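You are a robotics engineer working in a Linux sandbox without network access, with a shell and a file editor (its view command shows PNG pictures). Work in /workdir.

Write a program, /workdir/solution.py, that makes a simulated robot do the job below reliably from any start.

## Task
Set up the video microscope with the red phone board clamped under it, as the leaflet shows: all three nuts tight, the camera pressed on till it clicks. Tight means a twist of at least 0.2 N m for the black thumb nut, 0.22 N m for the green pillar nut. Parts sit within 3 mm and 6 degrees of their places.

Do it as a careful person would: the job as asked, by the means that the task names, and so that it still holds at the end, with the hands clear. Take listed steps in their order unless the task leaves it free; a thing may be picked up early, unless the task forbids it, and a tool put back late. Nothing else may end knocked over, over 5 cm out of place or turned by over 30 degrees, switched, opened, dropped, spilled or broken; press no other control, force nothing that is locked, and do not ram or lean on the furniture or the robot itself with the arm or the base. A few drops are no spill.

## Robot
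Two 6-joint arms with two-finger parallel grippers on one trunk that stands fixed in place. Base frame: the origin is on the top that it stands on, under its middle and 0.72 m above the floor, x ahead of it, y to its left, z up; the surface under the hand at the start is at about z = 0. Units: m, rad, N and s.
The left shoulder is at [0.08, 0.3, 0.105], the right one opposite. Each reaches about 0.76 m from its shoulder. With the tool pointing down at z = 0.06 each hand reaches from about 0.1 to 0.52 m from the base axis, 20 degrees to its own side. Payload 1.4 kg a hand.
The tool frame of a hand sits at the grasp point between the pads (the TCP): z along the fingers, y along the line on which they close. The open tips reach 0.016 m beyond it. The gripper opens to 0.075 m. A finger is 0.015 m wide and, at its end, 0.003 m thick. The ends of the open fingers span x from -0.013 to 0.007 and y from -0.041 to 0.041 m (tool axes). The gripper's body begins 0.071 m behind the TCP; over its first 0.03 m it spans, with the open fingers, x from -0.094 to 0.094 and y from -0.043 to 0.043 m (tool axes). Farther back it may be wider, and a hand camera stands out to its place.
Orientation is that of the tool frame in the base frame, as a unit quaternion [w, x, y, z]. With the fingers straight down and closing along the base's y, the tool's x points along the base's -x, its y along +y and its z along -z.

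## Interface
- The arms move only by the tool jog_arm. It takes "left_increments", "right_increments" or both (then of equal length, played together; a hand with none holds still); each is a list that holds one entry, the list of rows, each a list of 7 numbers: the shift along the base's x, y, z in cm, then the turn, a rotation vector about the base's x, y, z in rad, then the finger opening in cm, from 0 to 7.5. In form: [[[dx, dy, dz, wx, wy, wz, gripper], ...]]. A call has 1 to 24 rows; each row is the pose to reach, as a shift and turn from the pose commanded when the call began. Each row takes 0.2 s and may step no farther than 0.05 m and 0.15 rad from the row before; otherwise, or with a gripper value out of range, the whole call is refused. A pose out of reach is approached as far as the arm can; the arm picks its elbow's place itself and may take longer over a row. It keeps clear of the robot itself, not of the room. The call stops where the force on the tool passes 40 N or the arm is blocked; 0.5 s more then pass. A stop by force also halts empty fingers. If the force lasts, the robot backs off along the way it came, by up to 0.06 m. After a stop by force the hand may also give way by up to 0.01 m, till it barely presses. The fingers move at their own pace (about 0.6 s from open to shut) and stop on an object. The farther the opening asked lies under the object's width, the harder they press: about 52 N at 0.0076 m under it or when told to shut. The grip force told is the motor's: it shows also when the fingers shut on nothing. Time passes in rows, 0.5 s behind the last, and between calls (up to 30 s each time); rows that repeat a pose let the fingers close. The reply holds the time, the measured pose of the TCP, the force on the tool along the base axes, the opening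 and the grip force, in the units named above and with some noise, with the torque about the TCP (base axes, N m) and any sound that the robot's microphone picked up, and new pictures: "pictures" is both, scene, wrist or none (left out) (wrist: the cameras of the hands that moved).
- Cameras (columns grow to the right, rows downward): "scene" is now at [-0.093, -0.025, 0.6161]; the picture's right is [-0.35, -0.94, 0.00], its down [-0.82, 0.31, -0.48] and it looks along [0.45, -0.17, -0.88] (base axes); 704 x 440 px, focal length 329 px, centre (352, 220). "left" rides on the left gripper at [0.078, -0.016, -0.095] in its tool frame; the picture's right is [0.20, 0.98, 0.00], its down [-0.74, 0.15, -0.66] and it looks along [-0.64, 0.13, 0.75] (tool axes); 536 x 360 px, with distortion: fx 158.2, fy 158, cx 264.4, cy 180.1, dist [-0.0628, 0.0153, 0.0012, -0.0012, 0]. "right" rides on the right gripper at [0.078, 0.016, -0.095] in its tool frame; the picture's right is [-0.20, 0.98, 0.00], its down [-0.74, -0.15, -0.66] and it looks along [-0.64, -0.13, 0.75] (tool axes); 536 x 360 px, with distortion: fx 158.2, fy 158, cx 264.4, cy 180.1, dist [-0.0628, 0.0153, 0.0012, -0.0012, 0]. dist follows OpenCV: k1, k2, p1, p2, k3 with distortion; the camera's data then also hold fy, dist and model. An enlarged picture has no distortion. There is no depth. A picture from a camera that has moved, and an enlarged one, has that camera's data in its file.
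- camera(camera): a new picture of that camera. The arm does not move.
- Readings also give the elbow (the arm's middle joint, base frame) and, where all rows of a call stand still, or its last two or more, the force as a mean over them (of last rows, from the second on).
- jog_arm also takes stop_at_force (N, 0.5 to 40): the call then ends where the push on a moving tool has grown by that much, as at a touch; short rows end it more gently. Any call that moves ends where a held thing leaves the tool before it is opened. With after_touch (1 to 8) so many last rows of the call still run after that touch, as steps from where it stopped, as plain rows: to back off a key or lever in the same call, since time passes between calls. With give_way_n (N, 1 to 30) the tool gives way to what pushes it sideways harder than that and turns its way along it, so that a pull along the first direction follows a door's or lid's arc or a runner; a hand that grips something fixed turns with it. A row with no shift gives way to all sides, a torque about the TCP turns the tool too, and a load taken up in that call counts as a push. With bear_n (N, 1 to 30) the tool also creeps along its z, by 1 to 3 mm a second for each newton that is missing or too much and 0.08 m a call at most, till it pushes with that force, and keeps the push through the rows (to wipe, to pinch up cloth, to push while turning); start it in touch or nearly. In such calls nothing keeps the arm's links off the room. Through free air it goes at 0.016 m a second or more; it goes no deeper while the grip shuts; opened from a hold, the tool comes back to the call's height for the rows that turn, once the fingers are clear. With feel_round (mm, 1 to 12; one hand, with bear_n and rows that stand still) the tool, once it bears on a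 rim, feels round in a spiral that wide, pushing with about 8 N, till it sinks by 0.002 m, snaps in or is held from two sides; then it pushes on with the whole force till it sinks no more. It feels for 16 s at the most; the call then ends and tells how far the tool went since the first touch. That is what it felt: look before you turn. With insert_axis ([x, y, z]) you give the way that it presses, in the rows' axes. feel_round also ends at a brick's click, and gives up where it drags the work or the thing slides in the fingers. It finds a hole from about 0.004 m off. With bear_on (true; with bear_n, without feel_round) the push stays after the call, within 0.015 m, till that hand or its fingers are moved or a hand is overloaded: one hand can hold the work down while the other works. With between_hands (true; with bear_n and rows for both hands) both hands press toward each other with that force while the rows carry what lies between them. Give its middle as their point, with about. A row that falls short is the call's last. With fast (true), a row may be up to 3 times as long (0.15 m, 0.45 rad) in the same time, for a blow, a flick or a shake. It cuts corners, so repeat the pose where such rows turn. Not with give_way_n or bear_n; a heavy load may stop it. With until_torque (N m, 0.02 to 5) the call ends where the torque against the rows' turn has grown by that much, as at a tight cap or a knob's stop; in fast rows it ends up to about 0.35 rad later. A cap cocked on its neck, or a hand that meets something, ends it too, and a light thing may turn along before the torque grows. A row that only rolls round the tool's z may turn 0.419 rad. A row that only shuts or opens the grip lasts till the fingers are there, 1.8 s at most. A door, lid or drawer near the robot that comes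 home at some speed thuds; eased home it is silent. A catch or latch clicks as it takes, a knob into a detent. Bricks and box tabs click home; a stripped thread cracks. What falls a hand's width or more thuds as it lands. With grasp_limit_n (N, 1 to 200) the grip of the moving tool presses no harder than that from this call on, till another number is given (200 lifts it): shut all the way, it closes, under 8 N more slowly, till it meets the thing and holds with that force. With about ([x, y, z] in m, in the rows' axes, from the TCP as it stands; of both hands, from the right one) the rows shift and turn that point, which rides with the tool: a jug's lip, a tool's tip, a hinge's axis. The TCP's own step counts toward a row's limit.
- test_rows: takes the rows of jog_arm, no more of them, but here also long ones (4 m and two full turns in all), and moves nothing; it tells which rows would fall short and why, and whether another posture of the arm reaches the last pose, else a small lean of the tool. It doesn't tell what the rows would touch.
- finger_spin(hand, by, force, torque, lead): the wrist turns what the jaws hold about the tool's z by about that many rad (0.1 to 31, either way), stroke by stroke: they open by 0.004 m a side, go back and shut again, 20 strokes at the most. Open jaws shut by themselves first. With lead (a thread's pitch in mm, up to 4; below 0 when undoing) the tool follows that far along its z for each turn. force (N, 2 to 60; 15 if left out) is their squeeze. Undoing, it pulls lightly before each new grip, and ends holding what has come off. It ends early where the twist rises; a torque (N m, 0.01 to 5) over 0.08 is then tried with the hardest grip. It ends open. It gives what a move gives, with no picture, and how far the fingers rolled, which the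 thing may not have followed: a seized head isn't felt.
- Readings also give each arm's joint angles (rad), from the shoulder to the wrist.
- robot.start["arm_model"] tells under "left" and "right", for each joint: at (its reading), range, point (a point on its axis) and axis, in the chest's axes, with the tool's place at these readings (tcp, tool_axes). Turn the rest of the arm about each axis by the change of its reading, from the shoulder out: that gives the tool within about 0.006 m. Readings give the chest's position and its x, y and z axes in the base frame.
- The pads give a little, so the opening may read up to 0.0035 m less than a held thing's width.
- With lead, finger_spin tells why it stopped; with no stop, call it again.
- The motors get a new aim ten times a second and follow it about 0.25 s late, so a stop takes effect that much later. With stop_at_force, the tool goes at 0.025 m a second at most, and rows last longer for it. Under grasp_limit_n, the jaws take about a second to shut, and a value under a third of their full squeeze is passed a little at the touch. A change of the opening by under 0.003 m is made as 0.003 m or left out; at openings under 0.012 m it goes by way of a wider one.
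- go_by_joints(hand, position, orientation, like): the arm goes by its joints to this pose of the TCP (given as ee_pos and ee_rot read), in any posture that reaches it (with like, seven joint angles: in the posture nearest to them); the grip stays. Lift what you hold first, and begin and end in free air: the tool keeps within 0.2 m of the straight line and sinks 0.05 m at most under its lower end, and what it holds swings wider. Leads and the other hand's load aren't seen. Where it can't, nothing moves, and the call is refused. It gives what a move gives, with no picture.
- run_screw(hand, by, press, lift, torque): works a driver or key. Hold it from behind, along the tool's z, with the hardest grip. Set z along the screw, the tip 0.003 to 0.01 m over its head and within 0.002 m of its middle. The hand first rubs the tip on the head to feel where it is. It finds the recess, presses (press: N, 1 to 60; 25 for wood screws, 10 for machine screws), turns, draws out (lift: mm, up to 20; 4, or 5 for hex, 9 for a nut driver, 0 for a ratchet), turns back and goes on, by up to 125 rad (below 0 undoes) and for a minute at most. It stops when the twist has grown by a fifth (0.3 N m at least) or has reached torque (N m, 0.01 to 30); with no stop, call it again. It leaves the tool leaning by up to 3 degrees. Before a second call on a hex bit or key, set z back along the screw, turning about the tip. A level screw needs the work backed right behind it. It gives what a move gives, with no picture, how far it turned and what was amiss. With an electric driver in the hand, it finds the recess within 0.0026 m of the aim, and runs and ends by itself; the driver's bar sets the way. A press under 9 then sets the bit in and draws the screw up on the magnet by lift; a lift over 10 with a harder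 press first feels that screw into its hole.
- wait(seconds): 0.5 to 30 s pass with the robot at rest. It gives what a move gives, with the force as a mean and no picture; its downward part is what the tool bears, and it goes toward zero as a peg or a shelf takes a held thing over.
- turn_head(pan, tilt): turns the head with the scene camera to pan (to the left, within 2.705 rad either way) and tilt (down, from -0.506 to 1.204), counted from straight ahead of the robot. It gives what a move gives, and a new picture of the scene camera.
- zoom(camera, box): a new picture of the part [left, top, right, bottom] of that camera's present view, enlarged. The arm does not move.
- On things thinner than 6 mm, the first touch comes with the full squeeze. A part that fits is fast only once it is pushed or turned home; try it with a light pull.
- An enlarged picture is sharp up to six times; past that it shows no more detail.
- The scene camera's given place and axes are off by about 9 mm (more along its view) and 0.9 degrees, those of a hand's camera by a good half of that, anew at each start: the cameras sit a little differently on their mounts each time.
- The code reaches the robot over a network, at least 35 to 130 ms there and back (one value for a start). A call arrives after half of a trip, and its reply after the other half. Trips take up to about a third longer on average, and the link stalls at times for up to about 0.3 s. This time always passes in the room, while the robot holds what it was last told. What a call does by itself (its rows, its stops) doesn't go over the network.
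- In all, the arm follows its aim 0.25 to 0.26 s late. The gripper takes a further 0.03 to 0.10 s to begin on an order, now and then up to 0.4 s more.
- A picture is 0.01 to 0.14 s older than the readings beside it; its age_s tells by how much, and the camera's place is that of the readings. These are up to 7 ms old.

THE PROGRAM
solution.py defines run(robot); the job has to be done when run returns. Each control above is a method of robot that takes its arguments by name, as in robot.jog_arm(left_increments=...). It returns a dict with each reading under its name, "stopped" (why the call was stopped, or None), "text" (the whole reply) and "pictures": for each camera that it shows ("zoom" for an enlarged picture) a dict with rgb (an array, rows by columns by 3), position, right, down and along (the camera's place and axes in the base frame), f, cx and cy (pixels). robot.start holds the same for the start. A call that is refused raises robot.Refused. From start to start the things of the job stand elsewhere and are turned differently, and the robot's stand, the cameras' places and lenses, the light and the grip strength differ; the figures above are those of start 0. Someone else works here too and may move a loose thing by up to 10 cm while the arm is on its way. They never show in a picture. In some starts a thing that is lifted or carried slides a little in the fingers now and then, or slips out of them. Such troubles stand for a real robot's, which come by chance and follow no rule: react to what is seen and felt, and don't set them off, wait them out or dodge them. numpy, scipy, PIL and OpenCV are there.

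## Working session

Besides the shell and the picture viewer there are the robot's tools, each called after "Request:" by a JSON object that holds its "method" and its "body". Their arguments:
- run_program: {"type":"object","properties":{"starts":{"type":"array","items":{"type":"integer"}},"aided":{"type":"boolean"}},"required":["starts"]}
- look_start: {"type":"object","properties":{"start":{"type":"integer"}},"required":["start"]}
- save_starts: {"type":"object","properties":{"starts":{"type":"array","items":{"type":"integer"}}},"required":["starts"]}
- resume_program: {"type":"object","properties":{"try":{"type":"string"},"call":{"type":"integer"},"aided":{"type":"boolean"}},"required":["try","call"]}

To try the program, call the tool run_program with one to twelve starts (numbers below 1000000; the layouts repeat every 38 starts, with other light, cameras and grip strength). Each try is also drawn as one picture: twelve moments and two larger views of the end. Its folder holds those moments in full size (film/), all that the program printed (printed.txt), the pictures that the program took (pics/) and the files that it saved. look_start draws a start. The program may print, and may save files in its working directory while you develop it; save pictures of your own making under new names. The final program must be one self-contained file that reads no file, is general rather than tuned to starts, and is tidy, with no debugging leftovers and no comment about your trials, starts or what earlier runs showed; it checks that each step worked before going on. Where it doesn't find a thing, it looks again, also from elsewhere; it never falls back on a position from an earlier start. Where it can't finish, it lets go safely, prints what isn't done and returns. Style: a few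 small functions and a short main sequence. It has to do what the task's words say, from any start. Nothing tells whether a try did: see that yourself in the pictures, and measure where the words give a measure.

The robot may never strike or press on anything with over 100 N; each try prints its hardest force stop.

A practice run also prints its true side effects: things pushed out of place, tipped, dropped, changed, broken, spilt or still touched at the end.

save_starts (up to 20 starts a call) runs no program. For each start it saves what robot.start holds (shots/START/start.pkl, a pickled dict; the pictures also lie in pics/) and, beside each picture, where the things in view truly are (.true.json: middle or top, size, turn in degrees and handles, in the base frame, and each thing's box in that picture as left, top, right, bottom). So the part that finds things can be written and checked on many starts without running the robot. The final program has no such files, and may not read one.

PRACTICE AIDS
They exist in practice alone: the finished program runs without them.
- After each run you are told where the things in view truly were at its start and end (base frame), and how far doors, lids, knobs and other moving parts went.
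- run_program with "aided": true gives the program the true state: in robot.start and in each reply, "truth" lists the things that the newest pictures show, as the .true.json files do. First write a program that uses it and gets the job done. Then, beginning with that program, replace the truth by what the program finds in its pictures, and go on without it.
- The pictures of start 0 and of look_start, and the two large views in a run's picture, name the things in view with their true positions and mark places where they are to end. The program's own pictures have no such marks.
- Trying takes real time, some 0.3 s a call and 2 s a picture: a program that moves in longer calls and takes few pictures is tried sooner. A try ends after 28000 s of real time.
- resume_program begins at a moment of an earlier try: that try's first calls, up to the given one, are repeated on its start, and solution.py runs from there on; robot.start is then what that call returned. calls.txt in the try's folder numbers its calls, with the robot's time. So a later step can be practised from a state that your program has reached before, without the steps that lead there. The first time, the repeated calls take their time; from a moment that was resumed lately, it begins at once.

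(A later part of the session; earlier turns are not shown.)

Request:
{"method": "run_program", "body": {"starts": [1,5,11,14,4,6,7,10], "aided": true}}

```text
start 1: the program ran to its end; ended at 1915 s after 1036 calls; force stops 0; side effects: none; picture: runs/048_start1/film.png
truly, at the start (base frame, m): teal board cradle middle [0.452, -0.403, 0.004], turned -176.0 degrees; red phone board middle [0.318, -0.167, 0.01], turned -110.0 degrees; gold board clamp middle [0.126, -0.103, 0.004], turned 113.0 degrees; gold board clamp middle [0.334, -0.021, 0.004], turned -34.0 degrees; long black spacer middle [0.657, -0.174, 0.028], turned 71.0 degrees; short orange spacer middle [0.52, -0.244, 0.01], turned 152.0 degrees; white ring lamp middle [0.395, -0.536, 0.011], turned -88.0 degrees; grey focus arm middle [0.292, -0.636, 0.02], turned -89.0 degrees; black zoom lens middle [0.246, -0.71, 0.043], turned 54.0 degrees; black monitor bracket middle [0.128, -0.461, 0.012], turned 78.0 degrees; thick silver washer middle [0.323, -0.757, 0.003], turned 152.0 degrees; small white monitor middle [0.421, -0.178, 0.043], turned -92.0 degrees; black thumb nut middle [0.102, -0.186, 0.008], turned 118.0 degrees; black thumb nut middle [0.231, -0.18, 0.008], turned -85.0 degrees; blue microscope camera middle [0.404, -0.762, 0.02], turned -95.0 degrees; green pillar nut middle [0.408, -0.641, 0.008], turned 118.0 degrees
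truly, at the end (base frame, m): teal board cradle middle [0.278, -0.385, 0.02], turned 90.0 degrees; red phone board middle [0.278, -0.385, 0.023], turned -90.0 degrees; gold board clamp middle [0.278, -0.319, 0.026], turned 90.0 degrees; gold board clamp middle [0.278, -0.451, 0.026], turned -89.0 degrees; long black spacer middle [0.36, -0.385, 0.043], turned 91.0 degrees; short orange spacer middle [0.36, -0.385, 0.103], turned 90.0 degrees; white ring lamp middle [0.312, -0.385, 0.082], turned -90.0 degrees; grey focus arm middle [0.313, -0.385, 0.132], turned -90.0 degrees; black zoom lens middle [0.277, -0.385, 0.137], turned 112.0 degrees; black monitor bracket middle [0.361, -0.448, 0.164], turned -89.0 degrees; thick silver washer middle [0.361, -0.385, 0.179], turned 142.0 degrees; small white monitor middle [0.361, -0.469, 0.196], turned -89.0 degrees; black thumb nut middle [0.277, -0.319, 0.038], turned -173.0 degrees; black thumb nut middle [0.278, -0.451, 0.038], turned -143.0 degrees; blue microscope camera middle [0.277, -0.385, 0.19], turned -66.0 degrees; green pillar nut middle [0.36, -0.385, 0.189], turned 51.0 degrees

start 5: the program ran to its end; ended at 2054 s after 1030 calls; force stops 0; side effects: none; picture: runs/048_start5/film.png
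truly, at the start (base frame, m): teal board cradle middle [0.151, 0.079, 0.004], turned -55.0 degrees; red phone board middle [0.293, 0.02, 0.01], turned -102.0 degrees; gold board clamp middle [0.339, 0.182, 0.004], turned 18.0 degrees; gold board clamp middle [0.268, 0.16, 0.004], turned 65.0 degrees; long black spacer middle [0.364, -0.037, 0.028], turned -120.0 degrees; short orange spacer middle [-0.014, -0.19, 0.01], turned -55.0 degrees; white ring lamp middle [0.284, -0.355, 0.011], turned -93.0 degrees; grey focus arm middle [0.107, -0.444, 0.02], turned -66.0 degrees; black zoom lens middle [0.239, -0.494, 0.043], turned -62.0 degrees; black monitor bracket middle [0.046, -0.559, 0.012], turned -177.0 degrees; thick silver washer middle [0.386, -0.229, 0.003], turned -61.0 degrees; small white monitor middle [0.419, 0.057, 0.043], turned -51.0 degrees; black thumb nut middle [0.351, -0.174, 0.008], turned -51.0 degrees; black thumb nut middle [0.003, -0.078, 0.008], turned 157.0 degrees; blue microscope camera middle [0.394, -0.47, 0.02], turned -133.0 degrees; green pillar nut middle [0.28, -0.607, 0.008], turned 27.0 degrees
truly, at the end (base frame, m): teal board cradle middle [0.177, -0.186, 0.02], turned -90.0 degrees; red phone board middle [0.177, -0.185, 0.023], turned -90.0 degrees; gold board clamp middle [0.177, -0.12, 0.026], turned 90.0 degrees; gold board clamp middle [0.176, -0.251, 0.026], turned -89.0 degrees; long black spacer middle [0.26, -0.185, 0.044], turned 179.0 degrees; short orange spacer middle [0.26, -0.185, 0.103], turned -90.0 degrees; white ring lamp middle [0.211, -0.185, 0.081], turned -90.0 degrees; grey focus arm middle [0.213, -0.185, 0.132], turned -90.0 degrees; black monitor bracket middle [0.423, -0.07, 0.013],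 turned -57.0 degrees; thick silver washer middle [0.386, -0.229, 0.003], turned -61.0 degrees; small white monitor middle [0.419, 0.057, 0.043], turned -51.0 degrees; black thumb nut middle [0.177, -0.119, 0.038], turned 115.0 degrees; black thumb nut middle [0.177, -0.251, 0.038], turned 25.0 degrees; blue microscope camera middle [0.394, -0.47, 0.02], turned -133.0 degrees; microscope base middle [0.202, -0.185, 0.099], turned -90.0 degrees; microscope leaflet middle [0.547, -0.412, 0.133], turned -89.0 degrees
.py", line 1895, in find_again
    raise Hopeless(f'the {thing.name} is not to be found')
<run_path>.Hopeless: the monitor bracket is not to be found

start 11: the program ran to its end; ended at 2107 s after 1081 calls; force stops 0; side effects: none; picture: runs/048_start11/film.png
truly, at the start (base frame, m): teal board cradle middle [0.207, 0.214, 0.004], turned 144.0 degrees; red phone board middle [0.324, 0.224, 0.01], turned -106.0 degrees; gold board clamp middle [0.381, 0.349, 0.004], turned -84.0 degrees; gold board clamp middle [0.148, 0.021, 0.004], turned -178.0 degrees; long black spacer middle [0.402, -0.131, 0.028], turned -132.0 degrees; short orange spacer middle [0.279, 0.336, 0.01], turned -103.0 degrees; white ring lamp middle [0.602, 0.09, 0.011], turned 148.0 degrees; grey focus arm middle [0.144, -0.142, 0.02], turned -43.0 degrees; black zoom lens middle [0.462, -0.048, 0.043], turned 102.0 degrees; black monitor bracket middle [0.316, -0.4, 0.012], turned 19.0 degrees; thick silver washer middle [0.168, -0.275, 0.003], turned -156.0 degrees; small white monitor middle [0.499, 0.227, 0.043], turned -99.0 degrees; black thumb nut middle [0.577, 0.28, 0.008], turned -53.0 degrees; black thumb nut middle [0.431, 0.177, 0.008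], turned 42.0 degrees; blue microscope camera middle [0.473, 0.043, 0.02], turned -94.0 degrees; green pillar nut middle [0.391, -0.232, 0.008], turned -174.0 degrees
truly, at the end (base frame, m): teal board cradle middle [0.277, 0.015, 0.02], turned 90.0 degrees; red phone board middle [0.277, 0.015, 0.023], turned -90.0 degrees; gold board clamp middle [0.277, 0.081, 0.026], turned 90.0 degrees; gold board clamp middle [0.276, -0.05, 0.026], turned -90.0 degrees; white ring lamp middle [0.311, 0.015, 0.082], turned -90.0 degrees; grey focus arm middle [0.313, 0.015, 0.133], turned -90.0 degrees; black zoom lens middle [0.277, 0.014, 0.137], turned 119.0 degrees; black monitor bracket middle [0.361, -0.049, 0.165], turned -90.0 degrees; thick silver washer middle [0.36, 0.015, 0.179], turned 176.0 degrees; small white monitor middle [0.36, -0.07, 0.197], turned -89.0 degrees; black thumb nut middle [0.277, -0.051, 0.038], turned -38.0 degrees; black thumb nut middle [0.277, 0.081, 0.038], turned 36.0 degrees; blue microscope camera middle [0.276, 0.014, 0.19], turned -127.0 degrees; green pillar nut middle [0.36, 0.015, 0.189], turned -73.0 degrees

start 14: the program ran to its end; ended at 2031 s after 1093 calls; force stops 0; side effects: none; picture: runs/048_start14/film.png
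truly, at the start (base frame, m): teal board cradle middle [0.159, 0.075, 0.004], turned 179.0 degrees; red phone board middle [0.379, 0.111, 0.01], turned -95.0 degrees; gold board clamp middle [0.421, 0.225, 0.004], turned 46.0 degrees; gold board clamp middle [0.144, 0.16, 0.004], turned 150.0 degrees; long black spacer middle [0.476, -0.205, 0.028], turned 154.0 degrees; short orange spacer middle [0.538, 0.073, 0.01], turned 109.0 degrees; white ring lamp middle [0.461, -0.094, 0.011], turned -23.0 degrees; grey focus arm middle [0.129, -0.055, 0.02], turned 14.0 degrees; black zoom lens middle [0.307, -0.298, 0.043], turned -103.0 degrees; black monitor bracket middle [0.288, -0.421, 0.012], turned -157.0 degrees; thick silver washer middle [0.098, -0.169, 0.003], turned 66.0 degrees; small white monitor middle [0.449, 0.127, 0.043], turned -92.0 degrees; black thumb nut middle [0.594, 0.036, 0.008], turned -158.0 degrees; black thumb nut middle [0.424, 0.009, 0.008], turned -160.0 degrees; blue microscope camera middle [0.392, -0.275, 0.02], turned 23.0 degrees; green pillar nut middle [0.32, -0.222, 0.008], turned 148.0 degrees
truly, at the end (base frame, m): teal board cradle middle [0.276, -0.084, 0.02], turned -90.0 degrees; red phone board middle [0.276, -0.085, 0.023], turned -90.0 degrees; gold board clamp middle [0.276, -0.15, 0.026], turned -90.0 degrees; gold board clamp middle [0.276, -0.019, 0.026], turned 89.0 degrees; white ring lamp middle [0.31, -0.085, 0.082], turned -90.0 degrees; grey focus arm middle [0.312, -0.084, 0.132], turned -91.0 degrees; black zoom lens middle [0.276, -0.084, 0.137], turned -88.0 degrees; black monitor bracket middle [0.358, -0.149, 0.164], turned -91.0 degrees; thick silver washer middle [0.359, -0.085, 0.179], turned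 -104.0 degrees; small white monitor middle [0.357, -0.169, 0.196], turned -91.0 degrees; black thumb nut middle [0.276, -0.151, 0.038], turned -169.0 degrees; black thumb nut middle [0.276, -0.019, 0.038], turned -2.0 degrees; blue microscope camera middle [0.276, -0.084, 0.19], turned -14.0 degrees; green pillar nut middle [0.359, -0.085, 0.189], turned -59.0 degrees

start 4: the program ran to its end; ended at 1899 s after 1024 calls; force stops 0; side effects: none; picture: runs/048_start4/film.png
truly, at the start (base frame, m): teal board cradle middle [0.311, 0.17, 0.004], turned 91.0 degrees; red phone board middle [0.328, 0.051, 0.01], turned -87.0 degrees; gold board clamp middle [0.467, 0.141, 0.004], turned -64.0 degrees; gold board clamp middle [0.43, -0.034, 0.004], turned -18.0 degrees; long black spacer middle [0.179, -0.086, 0.028], turned -23.0 degrees; short orange spacer middle [0.638, -0.031, 0.01], turned 63.0 degrees; white ring lamp middle [0.256, -0.282, 0.011], turned -88.0 degrees; grey focus arm middle [0.329, -0.379, 0.02], turned -109.0 degrees; black zoom lens middle [0.443, -0.328, 0.043], turned 2.0 degrees; black monitor bracket middle [0.235, -0.553, 0.012], turned -73.0 degrees; thick silver washer middle [0.563, -0.055, 0.003], turned -140.0 degrees; small white monitor middle [0.507, 0.039, 0.043], turned -109.0 degrees; black thumb nut middle [0.453, 0.23, 0.008], turned 60.0 degrees; black thumb nut middle [0.401, 0.246, 0.008], turned -3.0 degrees; blue microscope camera middle [0.482, -0.201, 0.02], turned -158.0 degrees; green pillar nut middle [0.436, -0.459, 0.008], turned 154.0 degrees
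truly, at the end (base frame, m): teal board cradle middle [0.277, -0.135, 0.02], turned 90.0 degrees; red phone board middle [0.277, -0.135, 0.023], turned -89.0 degrees; gold board clamp middle [0.276, -0.2, 0.026], turned -89.0 degrees; gold board clamp middle [0.277, -0.069, 0.026], turned 90.0 degrees; long black spacer middle [0.36, -0.135, 0.043], turned 0.0 degrees; white ring lamp middle [0.311, -0.135, 0.082], turned -90.0 degrees; grey focus arm middle [0.313, -0.135, 0.132], turned -90.0 degrees; black zoom lens middle [0.276, -0.135, 0.137], turned 16.0 degrees; black monitor bracket middle [0.359, -0.199, 0.164], turned -91.0 degrees; thick silver washer middle [0.36, -0.135, 0.179], turned 166.0 degrees; small white monitor middle [0.359, -0.219, 0.196], turned -91.0 degrees; black thumb nut middle [0.277, -0.201, 0.038], turned 41.0 degrees; black thumb nut middle [0.277, -0.069, 0.038], turned -33.0 degrees; blue microscope camera middle [0.276, -0.135, 0.19], turned -147.0 degrees; green pillar nut middle [0.36, -0.135, 0.189], turned 102.0 degrees

start 6: the program ran to its end; ended at 2266 s after 1180 calls; force stops 0; side effects: none; picture: runs/048_start6/film.png
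truly, at the start (base frame, m): teal board cradle middle [0.45, -0.11, 0.004], turned 111.0 degrees; red phone board middle [0.397, 0.106, 0.01], turned -98.0 degrees; gold board clamp middle [0.282, 0.254, 0.004], turned 11.0 degrees; gold board clamp middle [0.667, 0.079, 0.004], turned -62.0 degrees; long black spacer middle [0.491, 0.193, 0.028], turned -161.0 degrees; short orange spacer middle [0.416, 0.248, 0.01], turned -81.0 degrees; white ring lamp middle [0.312, -0.235, 0.011], turned -90.0 degrees; grey focus arm middle [0.339, -0.346, 0.02], turned 25.0 degrees; black zoom lens middle [0.477, -0.471, 0.043], turned 1.0 degrees; black monitor bracket middle [0.181, -0.476, 0.012], turned 22.0 degrees; thick silver washer middle [0.422, -0.014, 0.003], turned -108.0 degrees; small white monitor middle [0.515, 0.068, 0.043], turned -106.0 degrees; black thumb nut middle [0.287, 0.197, 0.008], turned 168.0 degrees; black thumb nut middle [0.585, 0.113, 0.008], turned -118.0 degrees; blue microscope camera middle [0.443, -0.3, 0.02], turned -179.0 degrees; green pillar nut middle [0.432, -0.234, 0.008], turned 138.0 degrees
truly, at the end (base frame, m): teal board cradle middle [0.277, -0.086, 0.02], turned -90.0 degrees; red phone board middle [0.277, -0.086, 0.023], turned -90.0 degrees; gold board clamp middle [0.277, -0.02, 0.026], turned 89.0 degrees; gold board clamp middle [0.277, -0.151, 0.026], turned -90.0 degrees; white ring lamp middle [0.312, -0.085, 0.082], turned -90.0 degrees; grey focus arm middle [0.313, -0.085, 0.132], turned -90.0 degrees; black zoom lens middle [0.277, -0.085, 0.137], turned 70.0 degrees; black monitor bracket middle [0.36, -0.149, 0.164], turned -91.0 degrees; thick silver washer middle [0.361, -0.085, 0.179], turned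 104.0 degrees; small white monitor middle [0.359, -0.169, 0.196], turned -91.0 degrees; black thumb nut middle [0.277, -0.019, 0.038], turned 100.0 degrees; black thumb nut middle [0.277, -0.151, 0.038], turned -133.0 degrees; blue microscope camera middle [0.276, -0.085, 0.19], turned -134.0 degrees; green pillar nut middle [0.36, -0.085, 0.189], turned -8.0 degrees

start 7: the program ran to its end; ended at 1861 s after 1004 calls; force stops 0; side effects: none; picture: runs/048_start7/film.png
truly, at the start (base frame, m): teal board cradle middle [0.125, -0.123, 0.004], turned 74.0 degrees; red phone board middle [0.356, 0.034, 0.01], turned -75.0 degrees; gold board clamp middle [0.129, -0.021, 0.004], turned -63.0 degrees; gold board clamp middle [0.199, -0.027, 0.004], turned -6.0 degrees; long black spacer middle [0.447, 0.023, 0.028], turned -26.0 degrees; short orange spacer middle [0.227, 0.035, 0.01], turned 128.0 degrees; white ring lamp middle [0.466, -0.226, 0.011], turned -13.0 degrees; grey focus arm middle [0.324, -0.348, 0.02], turned -69.0 degrees; black zoom lens middle [0.46, -0.394, 0.043], turned 160.0 degrees; black monitor bracket middle [0.171, -0.45, 0.012], turned -17.0 degrees; thick silver washer middle [0.162, -0.28, 0.003], turned -14.0 degrees; small white monitor middle [0.598, -0.114, 0.043], turned -68.0 degrees; black thumb nut middle [0.501, -0.09, 0.008], turned 45.0 degrees; black thumb nut middle [0.384, 0.19, 0.008], turned -174.0 degrees; blue microscope camera middle [0.472, -0.496, 0.02], turned 159.0 degrees; green pillar nut middle [0.262, -0.552, 0.008], turned -15.0 degrees
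truly, at the end (base frame, m): teal board cradle middle [0.272, -0.181, 0.02], turned 87.0 degrees; red phone board middle [0.272, -0.181, 0.023], turned -92.0 degrees; gold board clamp middle [0.275, -0.115, 0.026], turned 86.0 degrees; gold board clamp middle [0.27, -0.247, 0.026], turned -92.0 degrees; long black spacer middle [0.356, -0.185, 0.043], turned -92.0 degrees; white ring lamp middle [0.307, -0.182, 0.082], turned -93.0 degrees; grey focus arm middle [0.309, -0.183, 0.132], turned -93.0 degrees; black zoom lens middle [0.272, -0.181, 0.137], turned -177.0 degrees; black monitor bracket middle [0.353, -0.248, 0.164], turned -92.0 degrees; thick silver washer middle [0.356, -0.185, 0.179], turned -84.0 degrees; small white monitor middle [0.352, -0.269, 0.196], turned -92.0 degrees; black thumb nut middle [0.27, -0.247, 0.038], turned -123.0 degrees; black thumb nut middle [0.276, -0.115, 0.038], turned -179.0 degrees; blue microscope camera middle [0.272, -0.182, 0.19], turned -143.0 degrees; green pillar nut middle [0.356, -0.185, 0.189], turned -24.0 degrees

start 10: the program ran to its end; ended at 1929 s after 1041 calls; force stops 0; side effects: none; picture: runs/048_start10/film.png
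truly, at the start (base frame, m): teal board cradle middle [0.124, -0.083, 0.004], turned -55.0 degrees; red phone board middle [0.301, 0.088, 0.01], turned -110.0 degrees; gold board clamp middle [0.31, 0.25, 0.004], turned 97.0 degrees; gold board clamp middle [0.525, 0.274, 0.004], turned -93.0 degrees; long black spacer middle [0.374, 0.258, 0.028], turned 119.0 degrees; short orange spacer middle [0.438, 0.059, 0.01], turned 114.0 degrees; white ring lamp middle [0.389, -0.423, 0.011], turned -170.0 degrees; grey focus arm middle [0.243, -0.358, 0.02], turned 8.0 degrees; black zoom lens middle [0.223, -0.247, 0.043], turned 47.0 degrees; black monitor bracket middle [0.222, -0.5, 0.012], turned 6.0 degrees; thick silver washer middle [0.434, -0.066, 0.003], turned -150.0 degrees; small white monitor middle [0.564, 0.08, 0.043], turned -102.0 degrees; black thumb nut middle [0.391, 0.164, 0.008], turned -117.0 degrees; black thumb nut middle [0.066, 0.108, 0.008], turned 4.0 degrees; blue microscope camera middle [0.601, -0.025, 0.02], turned 167.0 degrees; green pillar nut middle [0.429, -0.13, 0.008], turned -37.0 degrees
truly, at the end (base frame, m): teal board cradle middle [0.277, -0.085, 0.02], turned -90.0 degrees; red phone board middle [0.278, -0.085, 0.023], turned -90.0 degrees; gold board clamp middle [0.277, -0.019, 0.026], turned 90.0 degrees; gold board clamp middle [0.277, -0.151, 0.026], turned -90.0 degrees; long black spacer middle [0.36, -0.085, 0.043], turned 90.0 degrees; white ring lamp middle [0.311, -0.085, 0.082], turned -90.0 degrees; grey focus arm middle [0.313, -0.085, 0.132], turned -91.0 degrees; black zoom lens middle [0.277, -0.084, 0.137], turned 89.0 degrees; black monitor bracket middle [0.359, -0.149, 0.164], turned -91.0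 degrees; thick silver washer middle [0.36, -0.085, 0.179], turned -161.0 degrees; small white monitor middle [0.359, -0.17, 0.196], turned -91.0 degrees; black thumb nut middle [0.277, -0.151, 0.038], turned -128.0 degrees; black thumb nut middle [0.277, -0.019, 0.038], turned 80.0 degrees; blue microscope camera middle [0.276, -0.084, 0.19], turned -178.0 degrees; green pillar nut middle [0.36, -0.085, 0.189], turned -171.0 degrees
```

```bash
cd /workdir; cp -r dev/src /tmp/src_048; python3 dev/sum.py 48 | cut -c1-900
```

```text
048_start1 STAND [ 274. -385.] 0 
  cradl@56 r0t20s14 STOP  |cradl r0t0  |board r0t-10  |clamp r0t10  |clamp r0t0  |thumb r0t0 
  thumb@339 r0t0 ok taps2 
  long@440 r0t60d24 fell23 moved:long ok 
  lamp@501 r0t20d60 fell57 moved:lamp ok 
  orang@545 r0t20d36 far#387s(7.7 -5.6 -7.1 ) fell37 moved:orang ok  |focus r0t40 
  brack@639 r0t0 STOP 
  brack@662 r1t30 ok (-0.0 0.4 1.4) 
  washe@705 r0t30 ok taps2 
  green@750 r0t30 ok (-0.0 -0.0 -1.5)  |lens r0t45 
  camer@898 r0t40 ok taps2 
  monit@952 r0t0 STOP 
  monit@972 r5t40 !974 there is no clear way for the arm in [fetch, travel, swing, find] 
  monit@974 r2t55 ok taps3 (-0.6 0.4 -1.4) DONE cpu 288 16:05:02 1915s
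048_start4 STAND [ 279. -135.] 0  |cradl l0t20  |board r0t10  |clamp r0t30  |clamp l0t30  |thumb l0t30  |thumb l0t40 
  long@414 l0t60d24 rock fell25 moved:long ok 
  lamp@472 r0t30d48 fell49 moved:lamp ok 
  monit@516 r3t40 STOP 
  orang@540 l0t50s14 STOP 
  orang@562 r0t45d12 fell12 moved:orang ok  |focus r0t20 
  brack@656 r0t0 STOP  |brack l0t50  |washe l0t45 
  green@764 r0t30 ok (-0.1 -0.2 -1.6)  |lens r0t45  |camer r0t30 
  monit@970 l4t60 rock ok DONE cpu 314 16:03:26 1899s
048_start5 MISSING ['focus arm', 'monitor bracket'] STAND [ 178. -180.] 0  |cradl r0t0 
  board@92 r0t0 far#71l(-1.1 19.7 -50.5 ) ok 
  clamp@141 r0t40 !146 the left gold clamp is not where it was in [fetch, make_sure] SEARCH left gold clamp FOUND left gold clamp [337. 128.  -0.] up 1.00 views 1 
  clamp@149 l0t0 !156 the left gold clamp is not where it was in [fetch, make_sure] 
  clamp@156 l0t0 far#134l(-16.2 -9.0 -2.6 ) ok 
  clamp@186 l0t0 STOP 
  clamp@206 r0t10 !209 the right gold clamp is not where it was in [fetch, make_sure]  |clamp r0t10 
  thumb@248 r0t0 !264 the left thumb nut slipped out of the fingers in [deliver, carry, travel, swing, swing, send, send] SEARCH left thumb nut FOUND left thumb nut [381. -89.   0.] up 1.00 views 1  |thumb r0t20 
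  thumb@364 r0t40 STOP  |thumb r0t0 
  long@498 l0t60d24 far#315l(-14.9 -9.2 3.5 ) !503 the long spacer is not where it was in [fetch, make_sure] 
  long@503 l0t60d24 far#325s(3.2 6.1 2.1 ) rock !542 the long spacer does not go down in [deliver, slide, slide] moved:long heard544:thud ok 
  lamp@549 r0t30d48 fell47 moved:lamp ok 
  orang@594 r0t-20 STOP 
  orang@616 l0t45d12 rock !658 the orange spacer does not go down in [deliver, slide, slide] moved:orang ok SEARCH focus arm FOUND focus arm [ 153. -418.   -0.] up 1.00 views 1 
  focus@667 r0t30 ok SEARCH monitor bracket FOUND monitor bracket [ 110. -553.   -0.] up 1.00 views 7 
  brack@758 r0t30 !773 the monitor bracket slipped out of the fingers in [deliver, carry, travel, swing, swing, send, send] SEARCH monitor bracket FOUND monitor bracket [ 121. -616.   -0.] up 1.00 views 6 
  brack@817 r0t0 STOP 
  brack@837 l0t45 moved:brack far#435l(6.5 -22.3 0.4 ) !845 the monitor bracket is not where it was in [fetch, make_sure] 
  brack@845 l0t45 !859 the monitor bracket slipped out of the fingers in [deliver, carry, travel, swing, swing, send, send] SEARCH monitor bracket moved:MOVED !1030 the monitor bracket is not to be found FAILED <run_path>.Hopeless: the monitor bracket is not to be found
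048_start6 MISSING ['right thumb nut'] STAND [276. -88.] 0  |cradl r0t10  |board l0t10  |clamp l1t30 
  clamp@206 l0t50s14 STOP  |clamp r0t0 
  thumb@276 l0t0 ok SEARCH right thumb nut FOUND right thumb nut [581. 112.  -0.] up 1.00 views 10 
  thumb@438 l0t-30 STOP  |thumb r0t30 
  long@549 l0t60d24 rock fell23 moved:long ok  |lamp r3t30 
  orang@662 l0t45d12 rock moved:orang ok 
  focus@710 r0t0 STOP  |focus r0t40 
  brack@776 r0t30 ok (0.0 0.8 1.6) 
  washe@819 l0t40 moved:washe !830 the fingers did not shut on the washer in [fetch, take_hold] 
  washe@831 r0t40 !844 the fingers did not shut on the washer in [fetch, take_hold] 
  washe@845 l0t40 !849 the washer is not where it was in [fetch, make_sure] 
  washe@849 r0t30 rock ok (0.0 0.6 1.6) 
  green@898 r0t30 ok taps2 (0.5 0.1 -2.0)  |lens r0t45  |camer r0t20 
  monit@1105 r0t50 STOP 
  monit@1128 l4t55 far#730r(-0.5 -2.3 -3.4 ) ok (0.2 -0.5 -2.0) DONE cpu 370 16:09:30 2266s
048_start7 STAND [ 278. -183.] 0  |cradl r0t0  |board r0t0  |clamp l1t30  |clamp r0t0  |thumb l0t30  |thumb r0t0 
  long@408 l0t60d24 rock fell25 moved:long ok 
  lamp@477 r0t10d60 fell60 moved:lamp ok 
  orang@523 r0t20d36 fell32 moved:orang ok  |focus r0t20 
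  brack@617 r0t-20 far#404r(-6.8 1.1 4.1 ) ok (-0.1 0.4 1.4)  |washe r0t-30 
  green@706 r0t40 ok (0.2 -0.8 -2.0)  |lens r0t45  |camer r0t20 
  monit@902 l1t70 BAD (2.4 -1.5 -3.7) TRUE [157. 235.] !957 the monitor does not sit right in [deliver] BAD (2.3 -1.5 -3.6) TRUE [157. 235.] 
  monit@966 l1t70 ok DONE cpu 305 16:03:46 1861s
048_start10 STAND [275. -90.] -1  |cradl l0t10  |board r0t10  |clamp l0t20 
  clamp@217 l0t20 rock !261 the right gold clamp does not go down in [deliver, slide, slide] ok  |thumb r0t0  |thumb l0t20 
  long@459 r0t60d24 rock !519 the long spacer does not go down in [deliver, slide, slide] moved:long ok  |lamp r4t30 
  orang@580 l0t45d12 fell10 moved:orang ok  |focus r0t20 
  brack@676 r1t-10 moved:brack ok 
  washe@719 r0t40 moved:washe !725 the washer is not where it was in [fetch, make_sure] SEARCH washer FOUND washer [ 479. -120.   -0.] up 1.00 views 1 
  washe@728 l0t45 ok (-0.2 -0.2 1.6) 
  green@772 r0t50 moved:focus ok (0.8 -0.1 -2.0)  |lens r0t20  |camer r0t40 
  monit@966 r2t50 STOP 
  monit@990 l4t55 ok (0.7 -0.3 -1.8) DONE cpu 286 16:03:54 1929s
048_start11 MISSING ['right thumb nut'] STAND [276.  12.] -1 
  cradl@54 l0t-10 BAD taps2 (0.3 -0.9 1.1) TRUE [16. 26.] ok taps2  |board l0t0  |clamp l0t20  |clamp l0t10 
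  thumb@251 l0t30 ok SEARCH right thumb nut FOUND right thumb nut [579. 283.  -0.] up 1.00 views 11  |thumb l0t30 
  long@480 r0t60d24 rock fell26 moved:long ok 
  lamp@549 l5t50 STOP  |lamp l2t30 
  orang@621 l0t45d12 fell12 moved:orang ok 
  focus@667 r0t0 STOP  |focus r0t40 
  brack@733 r0t0 STOP 
  brack@755 l1t40 ok (0.0 0.3 1.6) 
  washe@799 r0t-30 far#469r(-7.9 3.8 1.1 ) ok (0.6 0.4 1.3)  |green r0t40  |lens l0t45  |camer l0t20 
  monit@1034 l3t40 ok (0.2 -0.7 -1.6) DONE cpu 373 16:06:45 2107s
048_start14 MISSING ['focus arm'] STAND [276. -85.] 0  |cradl r0t0  |board l0t10  |clamp l0t10 
  clamp@172 l0t0 STOP 
  clamp@192 l0t20 far#182s(3.6 -0.4 -1.8 ) ok  |thumb r0t0 
  thumb@322 l0t40 ok taps5 
  long@432 r0t40d72 far#291l(3.2 -1.9 3.0 ) fell71 moved:long ok (-1.0 0.8 1.4) 
  lamp@486 r3t30 moved:lamp !492 the ring lamp is not where it was in [fetch, make_sure] SEARCH ring lamp FOUND ring lamp [ 492. -131.   -0.] up 1.00 views 2  |lamp r3t30 
  orang@546 l0t45d12 fell11 ok SEARCH focus arm FOUND focus arm [116. -10.  -0.] up 1.00 views 4 
  focus@612 r0t20 moved:focus ok 
  green@660 r0t0 STOP 
  brack@682 r1t50 ok (-0.1 0.5 1.7) 
  washe@727 r0t-30 ok (1.0 0.3 1.3) 
  green@771 r0t30 far#527r(0.3 0.1 -0.4 ) ok (0.6 -0.1 -1.7)  |lens r0t45  |camer r0t40 
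  monit@975 l4t55 BAD taps2 (2.5 -0.8 -2.9) TRUE [157. 235.] !1033 the monitor does not sit right in [deliver] BAD taps2 (2.3 -0.7 -2.8) TRUE [157. 235.] 
  monit@1044 l0t60 far#729s(-2.6 -5.5 0.6 ) ok (-0.4 0.2 -1.4) DONE cpu 327 16:06:25 2031s
```

```bash
cd /workdir; grep -h "RESULT" runs/048_start*/dbg.txt | sed 's/^[^]]*] RESULT //' | sort | awk '{print}' | grep -v "clamp\|cradle" | cut -c1-100 | awk -F'(' '{n=split($1,a," "); k=a[n-1]; split($2,b," "); s[k]=s[k]" "b[3]; t[k]=substr($2,index($2,"TRUE"))} END{for(k in s) print k, s[k], t[k]}'; grep -h "RESULT \(monitor\|washer\|green\|focus\|zoom\|blue\)" runs/048_start{1,7,14}/dbg.txt | cut -c1-120;  awk -F'[][ ]' '$2>=845 && $2<=1030' runs/048_start5/dbg.txt | cut -c1-200 | head -90
```

```text
camera  -0.3 -0.0 -0.3 -0.3 -0.2 -0.2 -0.1 TRUE [170. 210.]
spacer  0.3 0.7 0.3 1.4 0.6 -0.2 0.1 0.3 0.8 0.8 0.9 0.1 0.7 1.1 0.6 0.7 TRUE [ 93. 114.]
washer  0.3 1.6 1.6 1.1 1.2 1.3 1.3 TRUE [177. 184.]
board  -0.0 0.1 0.2 0.1 0.1 0.3 -0.0 0.0 TRUE [21. 24.]
nut  -1.5 -1.6 -1.0 -2.0 -2.0 -1.7 -2.0 -0.4 -0.3 -0.3 -0.6 -0.4 0.1 -0.2 -0.3 -0.1 -0.5 -0.2 -0.3 -0.6 0.2 -0.2 -0.8 TRUE [30. 45.]
arm  0.5 0.9 0.6 0.9 1.2 0.6 0.6 0.9 TRUE [111. 154.]
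lens  0.3 0.1 0.2 0.3 0.2 0.2 0.2 TRUE [ 94. 180.]
lamp  0.9 0.4 0.5 0.6 0.7 0.4 0.6 0.4 TRUE [68. 94.]
bracket  1.4 1.4 1.7 1.6 1.6 0.9 0.4 TRUE [147. 179.]
monitor  -2.8 -3.6 -3.7 -2.9 -1.2 -1.4 -0.3 -1.4 -2.0 -1.6 -1.8 TRUE [157. 235.]
[639 1186s] RESULT focus arm True (0.5 -0.1 0.6 | -0.5 -1.4 0.1) TRUE [111. 154.]
[705 1301s] RESULT monitor bracket True (-0.0 0.4 1.4 | 2.4 -0.7 -0.1) TRUE [148. 179.]
[750 1371s] RESULT washer True (-0.1 -0.8 0.3 | 0.3 -1.3 -0.2) TRUE [177. 184.]
[850 1630s] RESULT green nut True (-0.0 -0.0 -1.5 | -0.4 0.6 0.2) TRUE [181. 196.]
[898 1699s] RESULT zoom lens True (0.4 -0.3 0.2 | 0.1 0.3 -1.0) TRUE [ 94. 180.]
[952 1782s] RESULT blue camera True (0.0 -0.1 -0.3 | 0.6 0.3 0.7) TRUE [170. 210.]
[1034 1904s] RESULT monitor True (-0.6 0.4 -1.4 | -1.3 0.7 0.3) TRUE [157. 235.]
[617 1168s] RESULT focus arm True (0.4 -0.2 0.6 | -0.4 -1.2 0.1) TRUE [111. 154.]
[662 1232s] RESULT monitor bracket True (-0.1 0.4 1.4 | 2.8 -0.7 0.2) TRUE [148. 179.]
[706 1295s] RESULT washer True (0.6 -0.5 1.2 | 1.4 -0.5 -0.2) TRUE [177. 184.]
[801 1550s] RESULT green nut True (0.2 -0.8 -2.0 | -1.6 0.7 -2.4) TRUE [181. 196.]
[847 1616s] RESULT zoom lens True (0.0 0.5 0.2 | 0.2 0.3 -0.8) TRUE [ 94. 180.]
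[902 1694s] RESULT blue camera True (-0.1 -0.3 -0.3 | 0.2 0.3 -0.0) TRUE [170. 210.]
[957 1800s] RESULT monitor False (2.4 -1.5 -3.7 | -1.1 1.2 0.7) TRUE [157. 235.]
[966 1800s] RESULT monitor False (2.3 -1.5 -3.6 | -1.0 1.1 0.8) TRUE [157. 235.]
[1002 1853s] RESULT monitor True (-0.4 0.2 -1.2 | -0.7 0.4 1.1) TRUE [157. 235.]
[660 1271s] RESULT focus arm True (0.6 -0.2 0.9 | -0.7 -1.2 0.0) TRUE [111. 154.]
[727 1391s] RESULT monitor bracket True (-0.1 0.5 1.7 | 2.4 -0.8 0.0) TRUE [148. 179.]
[771 1457s] RESULT washer True (1.0 0.3 1.3 | 0.9 -2.2 -0.3) TRUE [177. 184.]
[878 1732s] RESULT green nut True (0.6 -0.1 -1.7 | 0.4 0.7 -0.1) TRUE [181. 196.]
[923 1798s] RESULT zoom lens True (-0.4 -0.2 0.3 | 0.3 0.3 -0.4) TRUE [ 94. 180.]
[975 1873s] RESULT blue camera True (0.2 0.1 -0.1 | 0.3 0.4 -0.8) TRUE [170. 210.]
[1033 1960s] RESULT monitor False (2.5 -0.8 -2.9 | -1.2 0.1 -0.2) TRUE [157. 235.]
[1044 1960s] RESULT monitor False (2.3 -0.7 -2.8 | -1.1 -0.0 -0.2) TRUE [157. 235.]
[1091 2021s] RESULT monitor True (-0.4 0.2 -1.4 | -0.8 0.2 -0.3) TRUE [157. 235.]
[845 1616s] FAR #435 l monitor bracket 0.34/264 -> 0.87/239 (6.5 -22.3 0.4 | 0.1 0.0 3.8)
[845 1616s] see#435 l monitor bracket: ok sc 0.87 n 239 moved (6.5 -22.3 0.4 | 0.1 0.0 3.8) sd (10.9 10.6 8.9 | 5.9 5.9 11.6) px/mm 2.9
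[845 1616s] TROUBLE the monitor bracket is not where it was; trying again in ['fetch', 'make_sure']
[845 1616s] ===== monitor bracket left pinch 0 tilt 45 drop 0 sweep 0 cost 1.2  from [373. -35.  -2.] cpu 0
[847 1619s] see#436 l monitor bracket: ok sc 0.96 n 258 moved (1.3 -0.9 0.3 | 0.1 -0.3 0.2) sd (1.6 1.6 0.8 | 0.3 0.3 1.2) px/mm 2.8
[848 1622s]   settle l 1 calls, miss (1.3 -2.5 -5.9 | -0.0 1.8 -0.1) F [-0.5 -0.6 -0.3] sag 
[849 1622s] see#437 l monitor bracket: ok sc 0.87 n 271 moved (-0.4 -0.6 1.1 | -0.1 -0.1 -0.1) sd (1.5 1.4 0.7 | 0.3 0.3 1.2) px/mm 3.4
[852 1629s]   settle l 3 calls, miss (-0.8 1.3 -1.2 | 0.2 0.4 0.2) F [-0.2  0.9  0.6] sag [-11. -25.  27. -14. -26.  15.]
[853 1631s]   grip (0, 200) width 29.1 squeeze 60.1
[855 1632s] see#438 l monitor bracket: ok sc 0.81 n 261 moved (-0.4 0.4 0.5 | -0.1 -0.1 -0.2) sd (0.5 0.6 1.0 | 0.9 0.7 0.4) px/mm 3.6
[857 1634s] see#439 s monitor bracket: ok sc 0.90 n 356 moved (9.5 -2.9 -1.4 | -0.6 0.6 -1.4) sd (4.8 4.6 3.4 | 0.9 1.0 1.2) px/mm 2.7
[857 1634s] in hand (-2.5 -0.1 -0.2 | 0.2 -0.5 0.1)
[858 1637s] TEXT jog_arm ['stopped in row 6 (left hand): the held thing left the tool; the commanded pose is now the measured one']
[859 1638s] TROUBLE the monitor bracket slipped out of the fingers; trying again in ['deliver', 'carry', 'travel', 'swing', 'swing', 'send', 'send']
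[860 1640s]   grip (43,) width 43.4 squeeze 0.0
[860 1640s] SEARCH monitor bracket
[862 1640s]   find merit 0.34 [ 482. -130.  -13.]
[867 1650s]   find merit 0.26 [396.  -5.   9.]
[877 1658s]   find merit 0.25 [375. -11.  27.]
[887 1667s]   find merit 0.24 [387.  -5.  17.]
[894 1682s]   find merit 0.10 [ 457. -103.   -5.]
[903 1702s]   find merit 0.02 [59.  8. -1.]
[905 1712s]   grip (75.0,) width 75.0 squeeze 0.1
[908 1717s]   find merit 0.05 [394.  -4.   5.]
[911 1730s]   grip (75.0,) width 75.0 squeeze 0.1
[914 1735s]   find merit 0.17 [369.  38.  13.]
[918 1750s]   find merit 0.02 [ 482. -312.    4.]
[922 1766s]   find merit 0.00 None
[925 1774s]   find merit 0.04 [314. 442.  26.]
[930 1792s] MOVED white collar [230. 245.   5.] [0.0, 0.009]
[930 1792s]   find merit 0.10 [367. 427.   1.]
[935 1809s]   find merit 0.10 [307. 392. -10.]
[939 1825s]   find merit 0.02 [ 138. -562.   11.]
[943 1840s]   find merit 0.09 [228. 600. -14.]
[946 1849s]   find merit 0.04 [ 41. 396.   6.]
[948 1849s]   find merit 0.08 [327. 420.   9.]
[953 1864s]   find merit 0.21 [391.  -6.  13.]
[963 1871s]   find merit 0.25 [386.  -4.  19.]
[973 1880s]   find merit 0.23 [387.  -6.  17.]
[980 1893s]   find merit 0.03 [55. 37.  3.]
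[988 1911s]   find merit 0.11 [ 468. -116.   -4.]
[991 1921s]   find merit 0.21 [390.  -8.   8.]
[996 1938s]   find merit 0.04 [388.  74. -14.]
[1001 1955s]   find merit 0.00 None
[1005 1968s]   find merit 0.05 [243. 741.   6.]
[1009 1984s]   find merit 0.00 [87. 33.  0.]
[1013 1998s]   find merit 0.11 [361. 550.  -6.]
[1018 2015s]   find merit 0.42 [248. 652.   5.]
[1023 2030s]   find merit 0.10 [199. 602.  -2.]
[1027 2045s]   find merit 0.00 None
[1030 2054s]   find merit 0.36 [518.  -4. -35.]
[1030 2054s] TROUBLE the monitor bracket is not to be found
[1030 2054s] FAILED Traceback (most recent call last):
```

View /workdir/runs/048_start5/film.png

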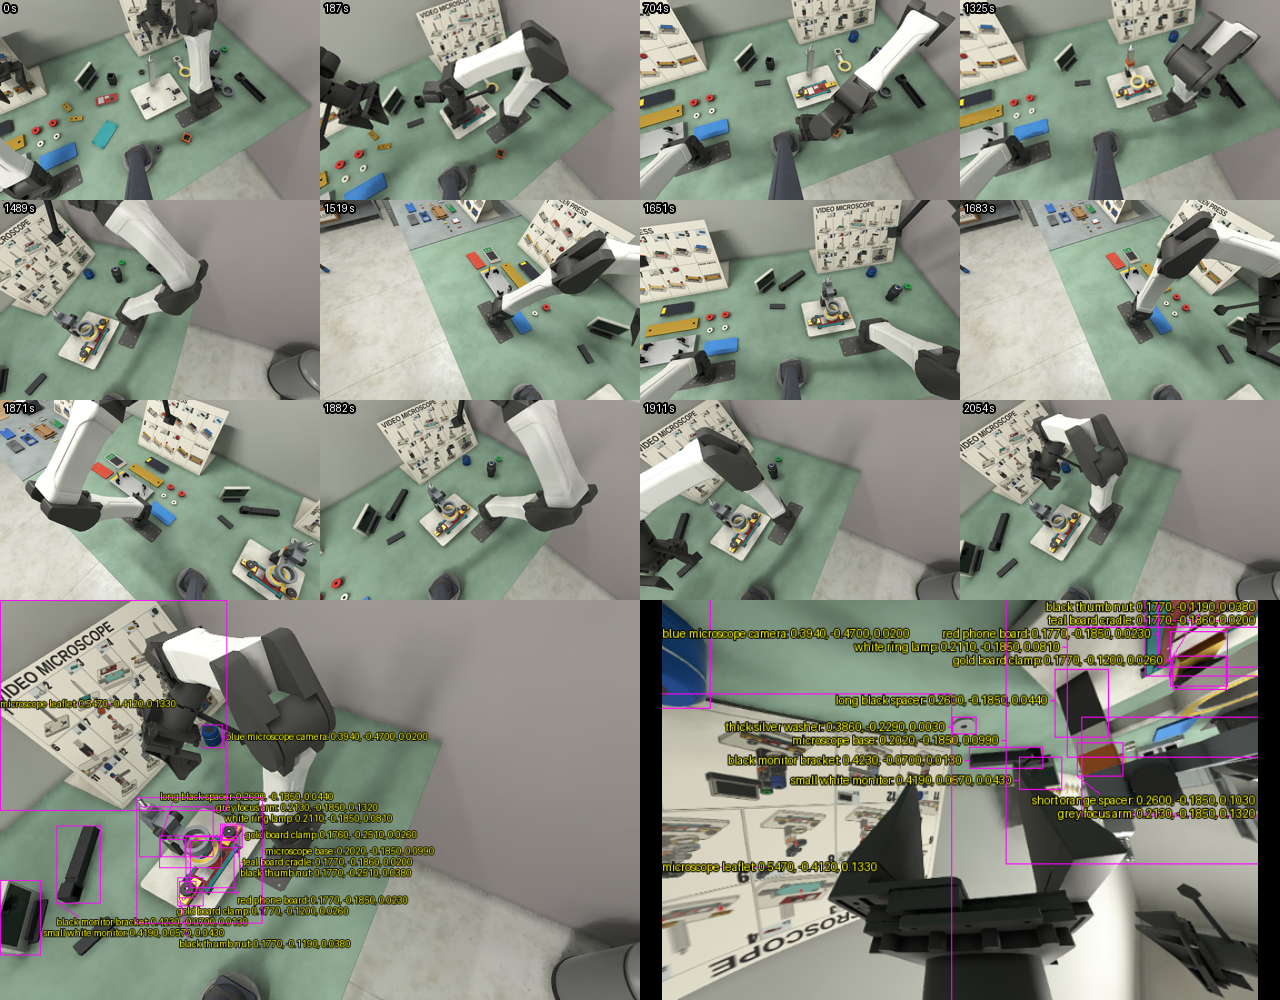

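```bash
cd /workdir; for d in runs/0{36,40,41,42,43,45,48}_start*; do [ -f $d/dbg.txt ] && grep -A40 "TROUBLE.*slipped" $d/dbg.txt | grep "slipped\|FOUND\|not to be found\|MOVED" | cut -c1-110 | sed "s|^|${d#runs/} |" | sed 's/ out of the fingers.*//' ; done | awk '{k=$1; $1=""; if(k!=p) printf "\n%s:",k; p=k; printf "%s |",$0}' | cut -c1-700; echo; ls -d runs/0{36,40,41,42,43,45,48}_start* | wc -l;  awk -F'[][ ]' '$2>=758 && $2<=776' runs/048_start5/dbg.txt | cut -c1-200; grep -n "^858\|^857\|^772" runs/048_start5/calls.txt | cut -c1-900
```

```text
036_start0: [861 1329s] TROUBLE the focus arm slipped | [888 1353s] FOUND focus arm [151. -17. -0.] views 4 | [1170 1882s] TROUBLE the green nut slipped |
036_start10: [501 758s] TROUBLE the right thumb nut slipped | [1493 2305s] TROUBLE the green nut slipped |
040_start12: [696 1400s] TROUBLE the washer slipped | [700 1403s] FOUND washer [439. -62. -0.] views 1 |
040_start6: [220 391s] TROUBLE the right gold clamp slipped | [230 404s] FOUND right gold clamp [661. 84. -0.] views 2 | [971 1971s] TROUBLE the zoom lens slipped | [1038 2076s] TROUBLE the zoom lens is not to be found; trying again in ['find_again', 'find_again'] | [1101 2183s] TROUBLE the zoom lens is not to be found; trying again in ['find_again', 'find_again'] |
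041_start0: [998 1923s] TROUBLE the zoom lens slipped | [1006 1934s] FOUND zoom lens [ 464. -301. 22.] up -0.00 views 2 |
041_start1: [333 583s] TROUBLE the left thumb nut slipped |
041_start10: [365 713s] TROUBLE the right thumb nut slipped | [958 1695s] TROUBLE the green nut slipped | [964 1704s] FOUND green nut [496. 87. 17.] up 0.00 views 2 | [979 1740s] FOUND green nut [483. 83. 17.] up 0.00 views 2 | [991 1771s] FOUND green nut [484. 83. 17.] up 0.00 views 2 | [1000 1802s] MOVED green pillar nut [488. 100. 16.] [-0.006, 0.038] | [1024 1839s] TROUBLE the green nut slipped | [1027 1840s] FOUND green nut [328. -73. 28.] up 0.07 views 1 | [1028 1872s] MOVED gold board clamp [278. -19. 26.] [0.022, 0.03] | [1044 1899s] TROUBLE the zoom lens slipped | [1047 1901s] FOUND zoom lens [ 210. -253. 22.] up 0.00 views 1 |
041_start15: [310 499s] TROUBLE the left thumb nut slipped | [311 501s] MOVED black thumb nut [251. 74. 28.] [0.011, 0.045] | [536 962s] TROUBLE the left thumb nut slipped |
041_start7: [875 1596s] TROUBLE the green nut slipped | [878 1598s] FOUND green nut [ 358. -141. 32.] up -0.03 views 1 | [1171 2625s] TROUBLE the green nut slipped | [2740 7506s] TROUBLE the green nut slipped | [2743 7514s] MOVED green pillar nut [333. 279. 480.] [0.462, 0.499] | [2744 7515s] MOVED green pillar nut [285. 306. 490.] [0.471, 0.509] | [2771 7544s] MOVED green pillar nut [279. 302. 505.] [0.486, 0.523] | [2772 7545s] MOVED green pillar nut [707. 78. 16.] [-0.006, 0.038] | [2831 7689s] TROUBLE the zoom lens slipped | [2867 7741s] FOUND zoom lens [ 446. -342. 22.] up -0.00 views 6 |
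041_start8: [1199 2252s] TROUBLE the zoom lens slipped | [1203 2255s] FOUND zoom lens [542. -71. 0.] up 1.00 views 1 |
041_start9: [70 134s] TROUBLE the teal cradle slipped | [73 136s] FOUND teal cradle [430. -25. 9.] up 0.99 views 1 | [507 1028s] TROUBLE the ring lamp slipped | [516 1041s] FOUND ring lamp [ 467. -164. -0.] up 1.00 views 2 | [527 1068s] TROUBLE the ring lamp slipped | [531 1072s] FOUND ring lamp [ 463. -164. -0.] up 1.00 views 1 | [884 1724s] TROUBLE the zoom lens slipped | [892 1735s] FOUND zoom lens [ 363. -387. -0.] up 1.00 views 2 |
043_start5: [67 120s] TROUBLE the teal cradle slipped | [71 123s] FOUND teal cradle [165. -51. 17.] up 0.95 views 1 |
045_start1: [496 1022s] TROUBLE the right thumb nut slipped | [533 1078s] MOVED teal board cradle [ 291. -536. 49.] [0.037, 0.061] | [533 1078s] MOVED red phone board [ 292. -537. 52.] [0.044, 0.06] | [533 1078s] MOVED gold board clamp [ 338. -491. 56.] [0.049, 0.063] | [533 1078s] MOVED gold board clamp [ 246. -585. 56.] [0.048, 0.063] | [533 1078s] MOVED white ring lamp [ 443. -571. 11.] [0.0, 0.022] | [533 1078s] MOVED grey focus arm [ 329. -673. 20.] [0.0, 0.04] | [533 1078s] MOVED black thumb nut [ 248. -587. 67.] [0.055, 0.079] | [533 1078s] MOVED black thumb nut [ 341. -493. 67.] [0.055, 0.078] | [536 1089s] MOVED teal board cradle [ 299. -536. 20.] [0.016, 0.023] | [536 1089s] MOVED 
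045_start11: [570 1150s] TROUBLE the right thumb nut slipped |
045_start19: [476 933s] TROUBLE the right thumb nut slipped | [496 966s] MOVED gold board clamp [275. 166. 26.] [0.022, 0.031] | [496 966s] MOVED microscope base [304. 102. 100.] [0.0, 0.2] | [499 971s] MOVED gold board clamp [283. 33. 27.] [0.023, 0.031] |
048_start5: [264 412s] TROUBLE the left thumb nut slipped | [267 414s] FOUND left thumb nut [381. -89. 0.] up 1.00 views 1 | [773 1475s] TROUBLE the monitor bracket slipped | [817 1537s] FOUND monitor bracket [ 121. -616. -0.] up 1.00 views 6 | [844 1616s] MOVED black monitor bracket [415. -96. 12.] [0.0, 0.024] | [859 1638s] TROUBLE the monitor bracket slipped | [930 1792s] MOVED white collar [230. 245. 5.] [0.0, 0.009] | [1030 2054s] TROUBLE the monitor bracket is not to be found |

48
[758 1434s]   find merit 0.76 [ 111. -554.   -3.]
[758 1434s] FOUND monitor bracket [ 110. -553.   -0.] up 1.00 views 7
[758 1434s] ===== monitor bracket right pinch 0 tilt 30 drop 0 sweep 0 cost 2.2  from [ 110. -553.   -0.] cpu 4
[760 1447s]   grip (43,) width 43.4 squeeze 0.1
[763 1459s] see#425 r monitor bracket: ok sc 0.82 n 262 moved (-2.9 -1.8 1.6 | -0.6 -0.6 -0.3) sd (2.7 3.5 1.9 | 0.7 0.5 1.3) px/mm 2.3
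[764 1462s]   settle r 1 calls, miss (-0.8 0.9 -0.6 | -0.2 0.0 0.6) F [0.3 0.2 0.1] sag 
[765 1462s] see#426 r monitor bracket: ok sc 0.89 n 320 moved (3.2 -0.5 -1.3 | -0.4 0.4 0.2) sd (1.4 1.2 0.5 | 0.4 0.3 1.2) px/mm 3.0
[767 1468s]   settle r 2 calls, miss (0.2 -0.0 -0.3 | -0.1 0.1 0.1) F [-0.3  0.4  0.5] sag [-2.  1. -2. -0. -2. 14.]
[768 1469s]   grip (0, 200) width 29.1 squeeze 59.8
[770 1470s] see#427 r monitor bracket: ok sc 0.83 n 285 moved (0.1 -0.1 0.1 | -0.1 -0.6 0.2) sd (0.8 0.2 1.0 | 0.4 1.1 0.4) px/mm 3.4
[771 1470s] see#428 s monitor bracket: ok sc 0.73 n 430 moved (-0.5 -1.0 -0.6 | -1.1 0.2 0.3) sd (1.2 1.2 0.8 | 0.4 0.4 0.5) px/mm 2.7
[771 1470s] in hand (-0.1 -0.2 -0.1 | 0.4 -0.6 -0.4)
[772 1473s] TEXT jog_arm ['stopped in row 6 (right hand): the held thing left the tool; the commanded pose is now the measured one']
[773 1475s] TROUBLE the monitor bracket slipped out of the fingers; trying again in ['deliver', 'carry', 'travel', 'swing', 'swing', 'send', 'send']
[774 1476s]   grip (43,) width 42.5 squeeze 0.0
[775 1477s] SEARCH monitor bracket
772:772 1473.1 s jog_arm
857:857 1634.6 s zoom
858:858 1636.8 s jog_arm
```

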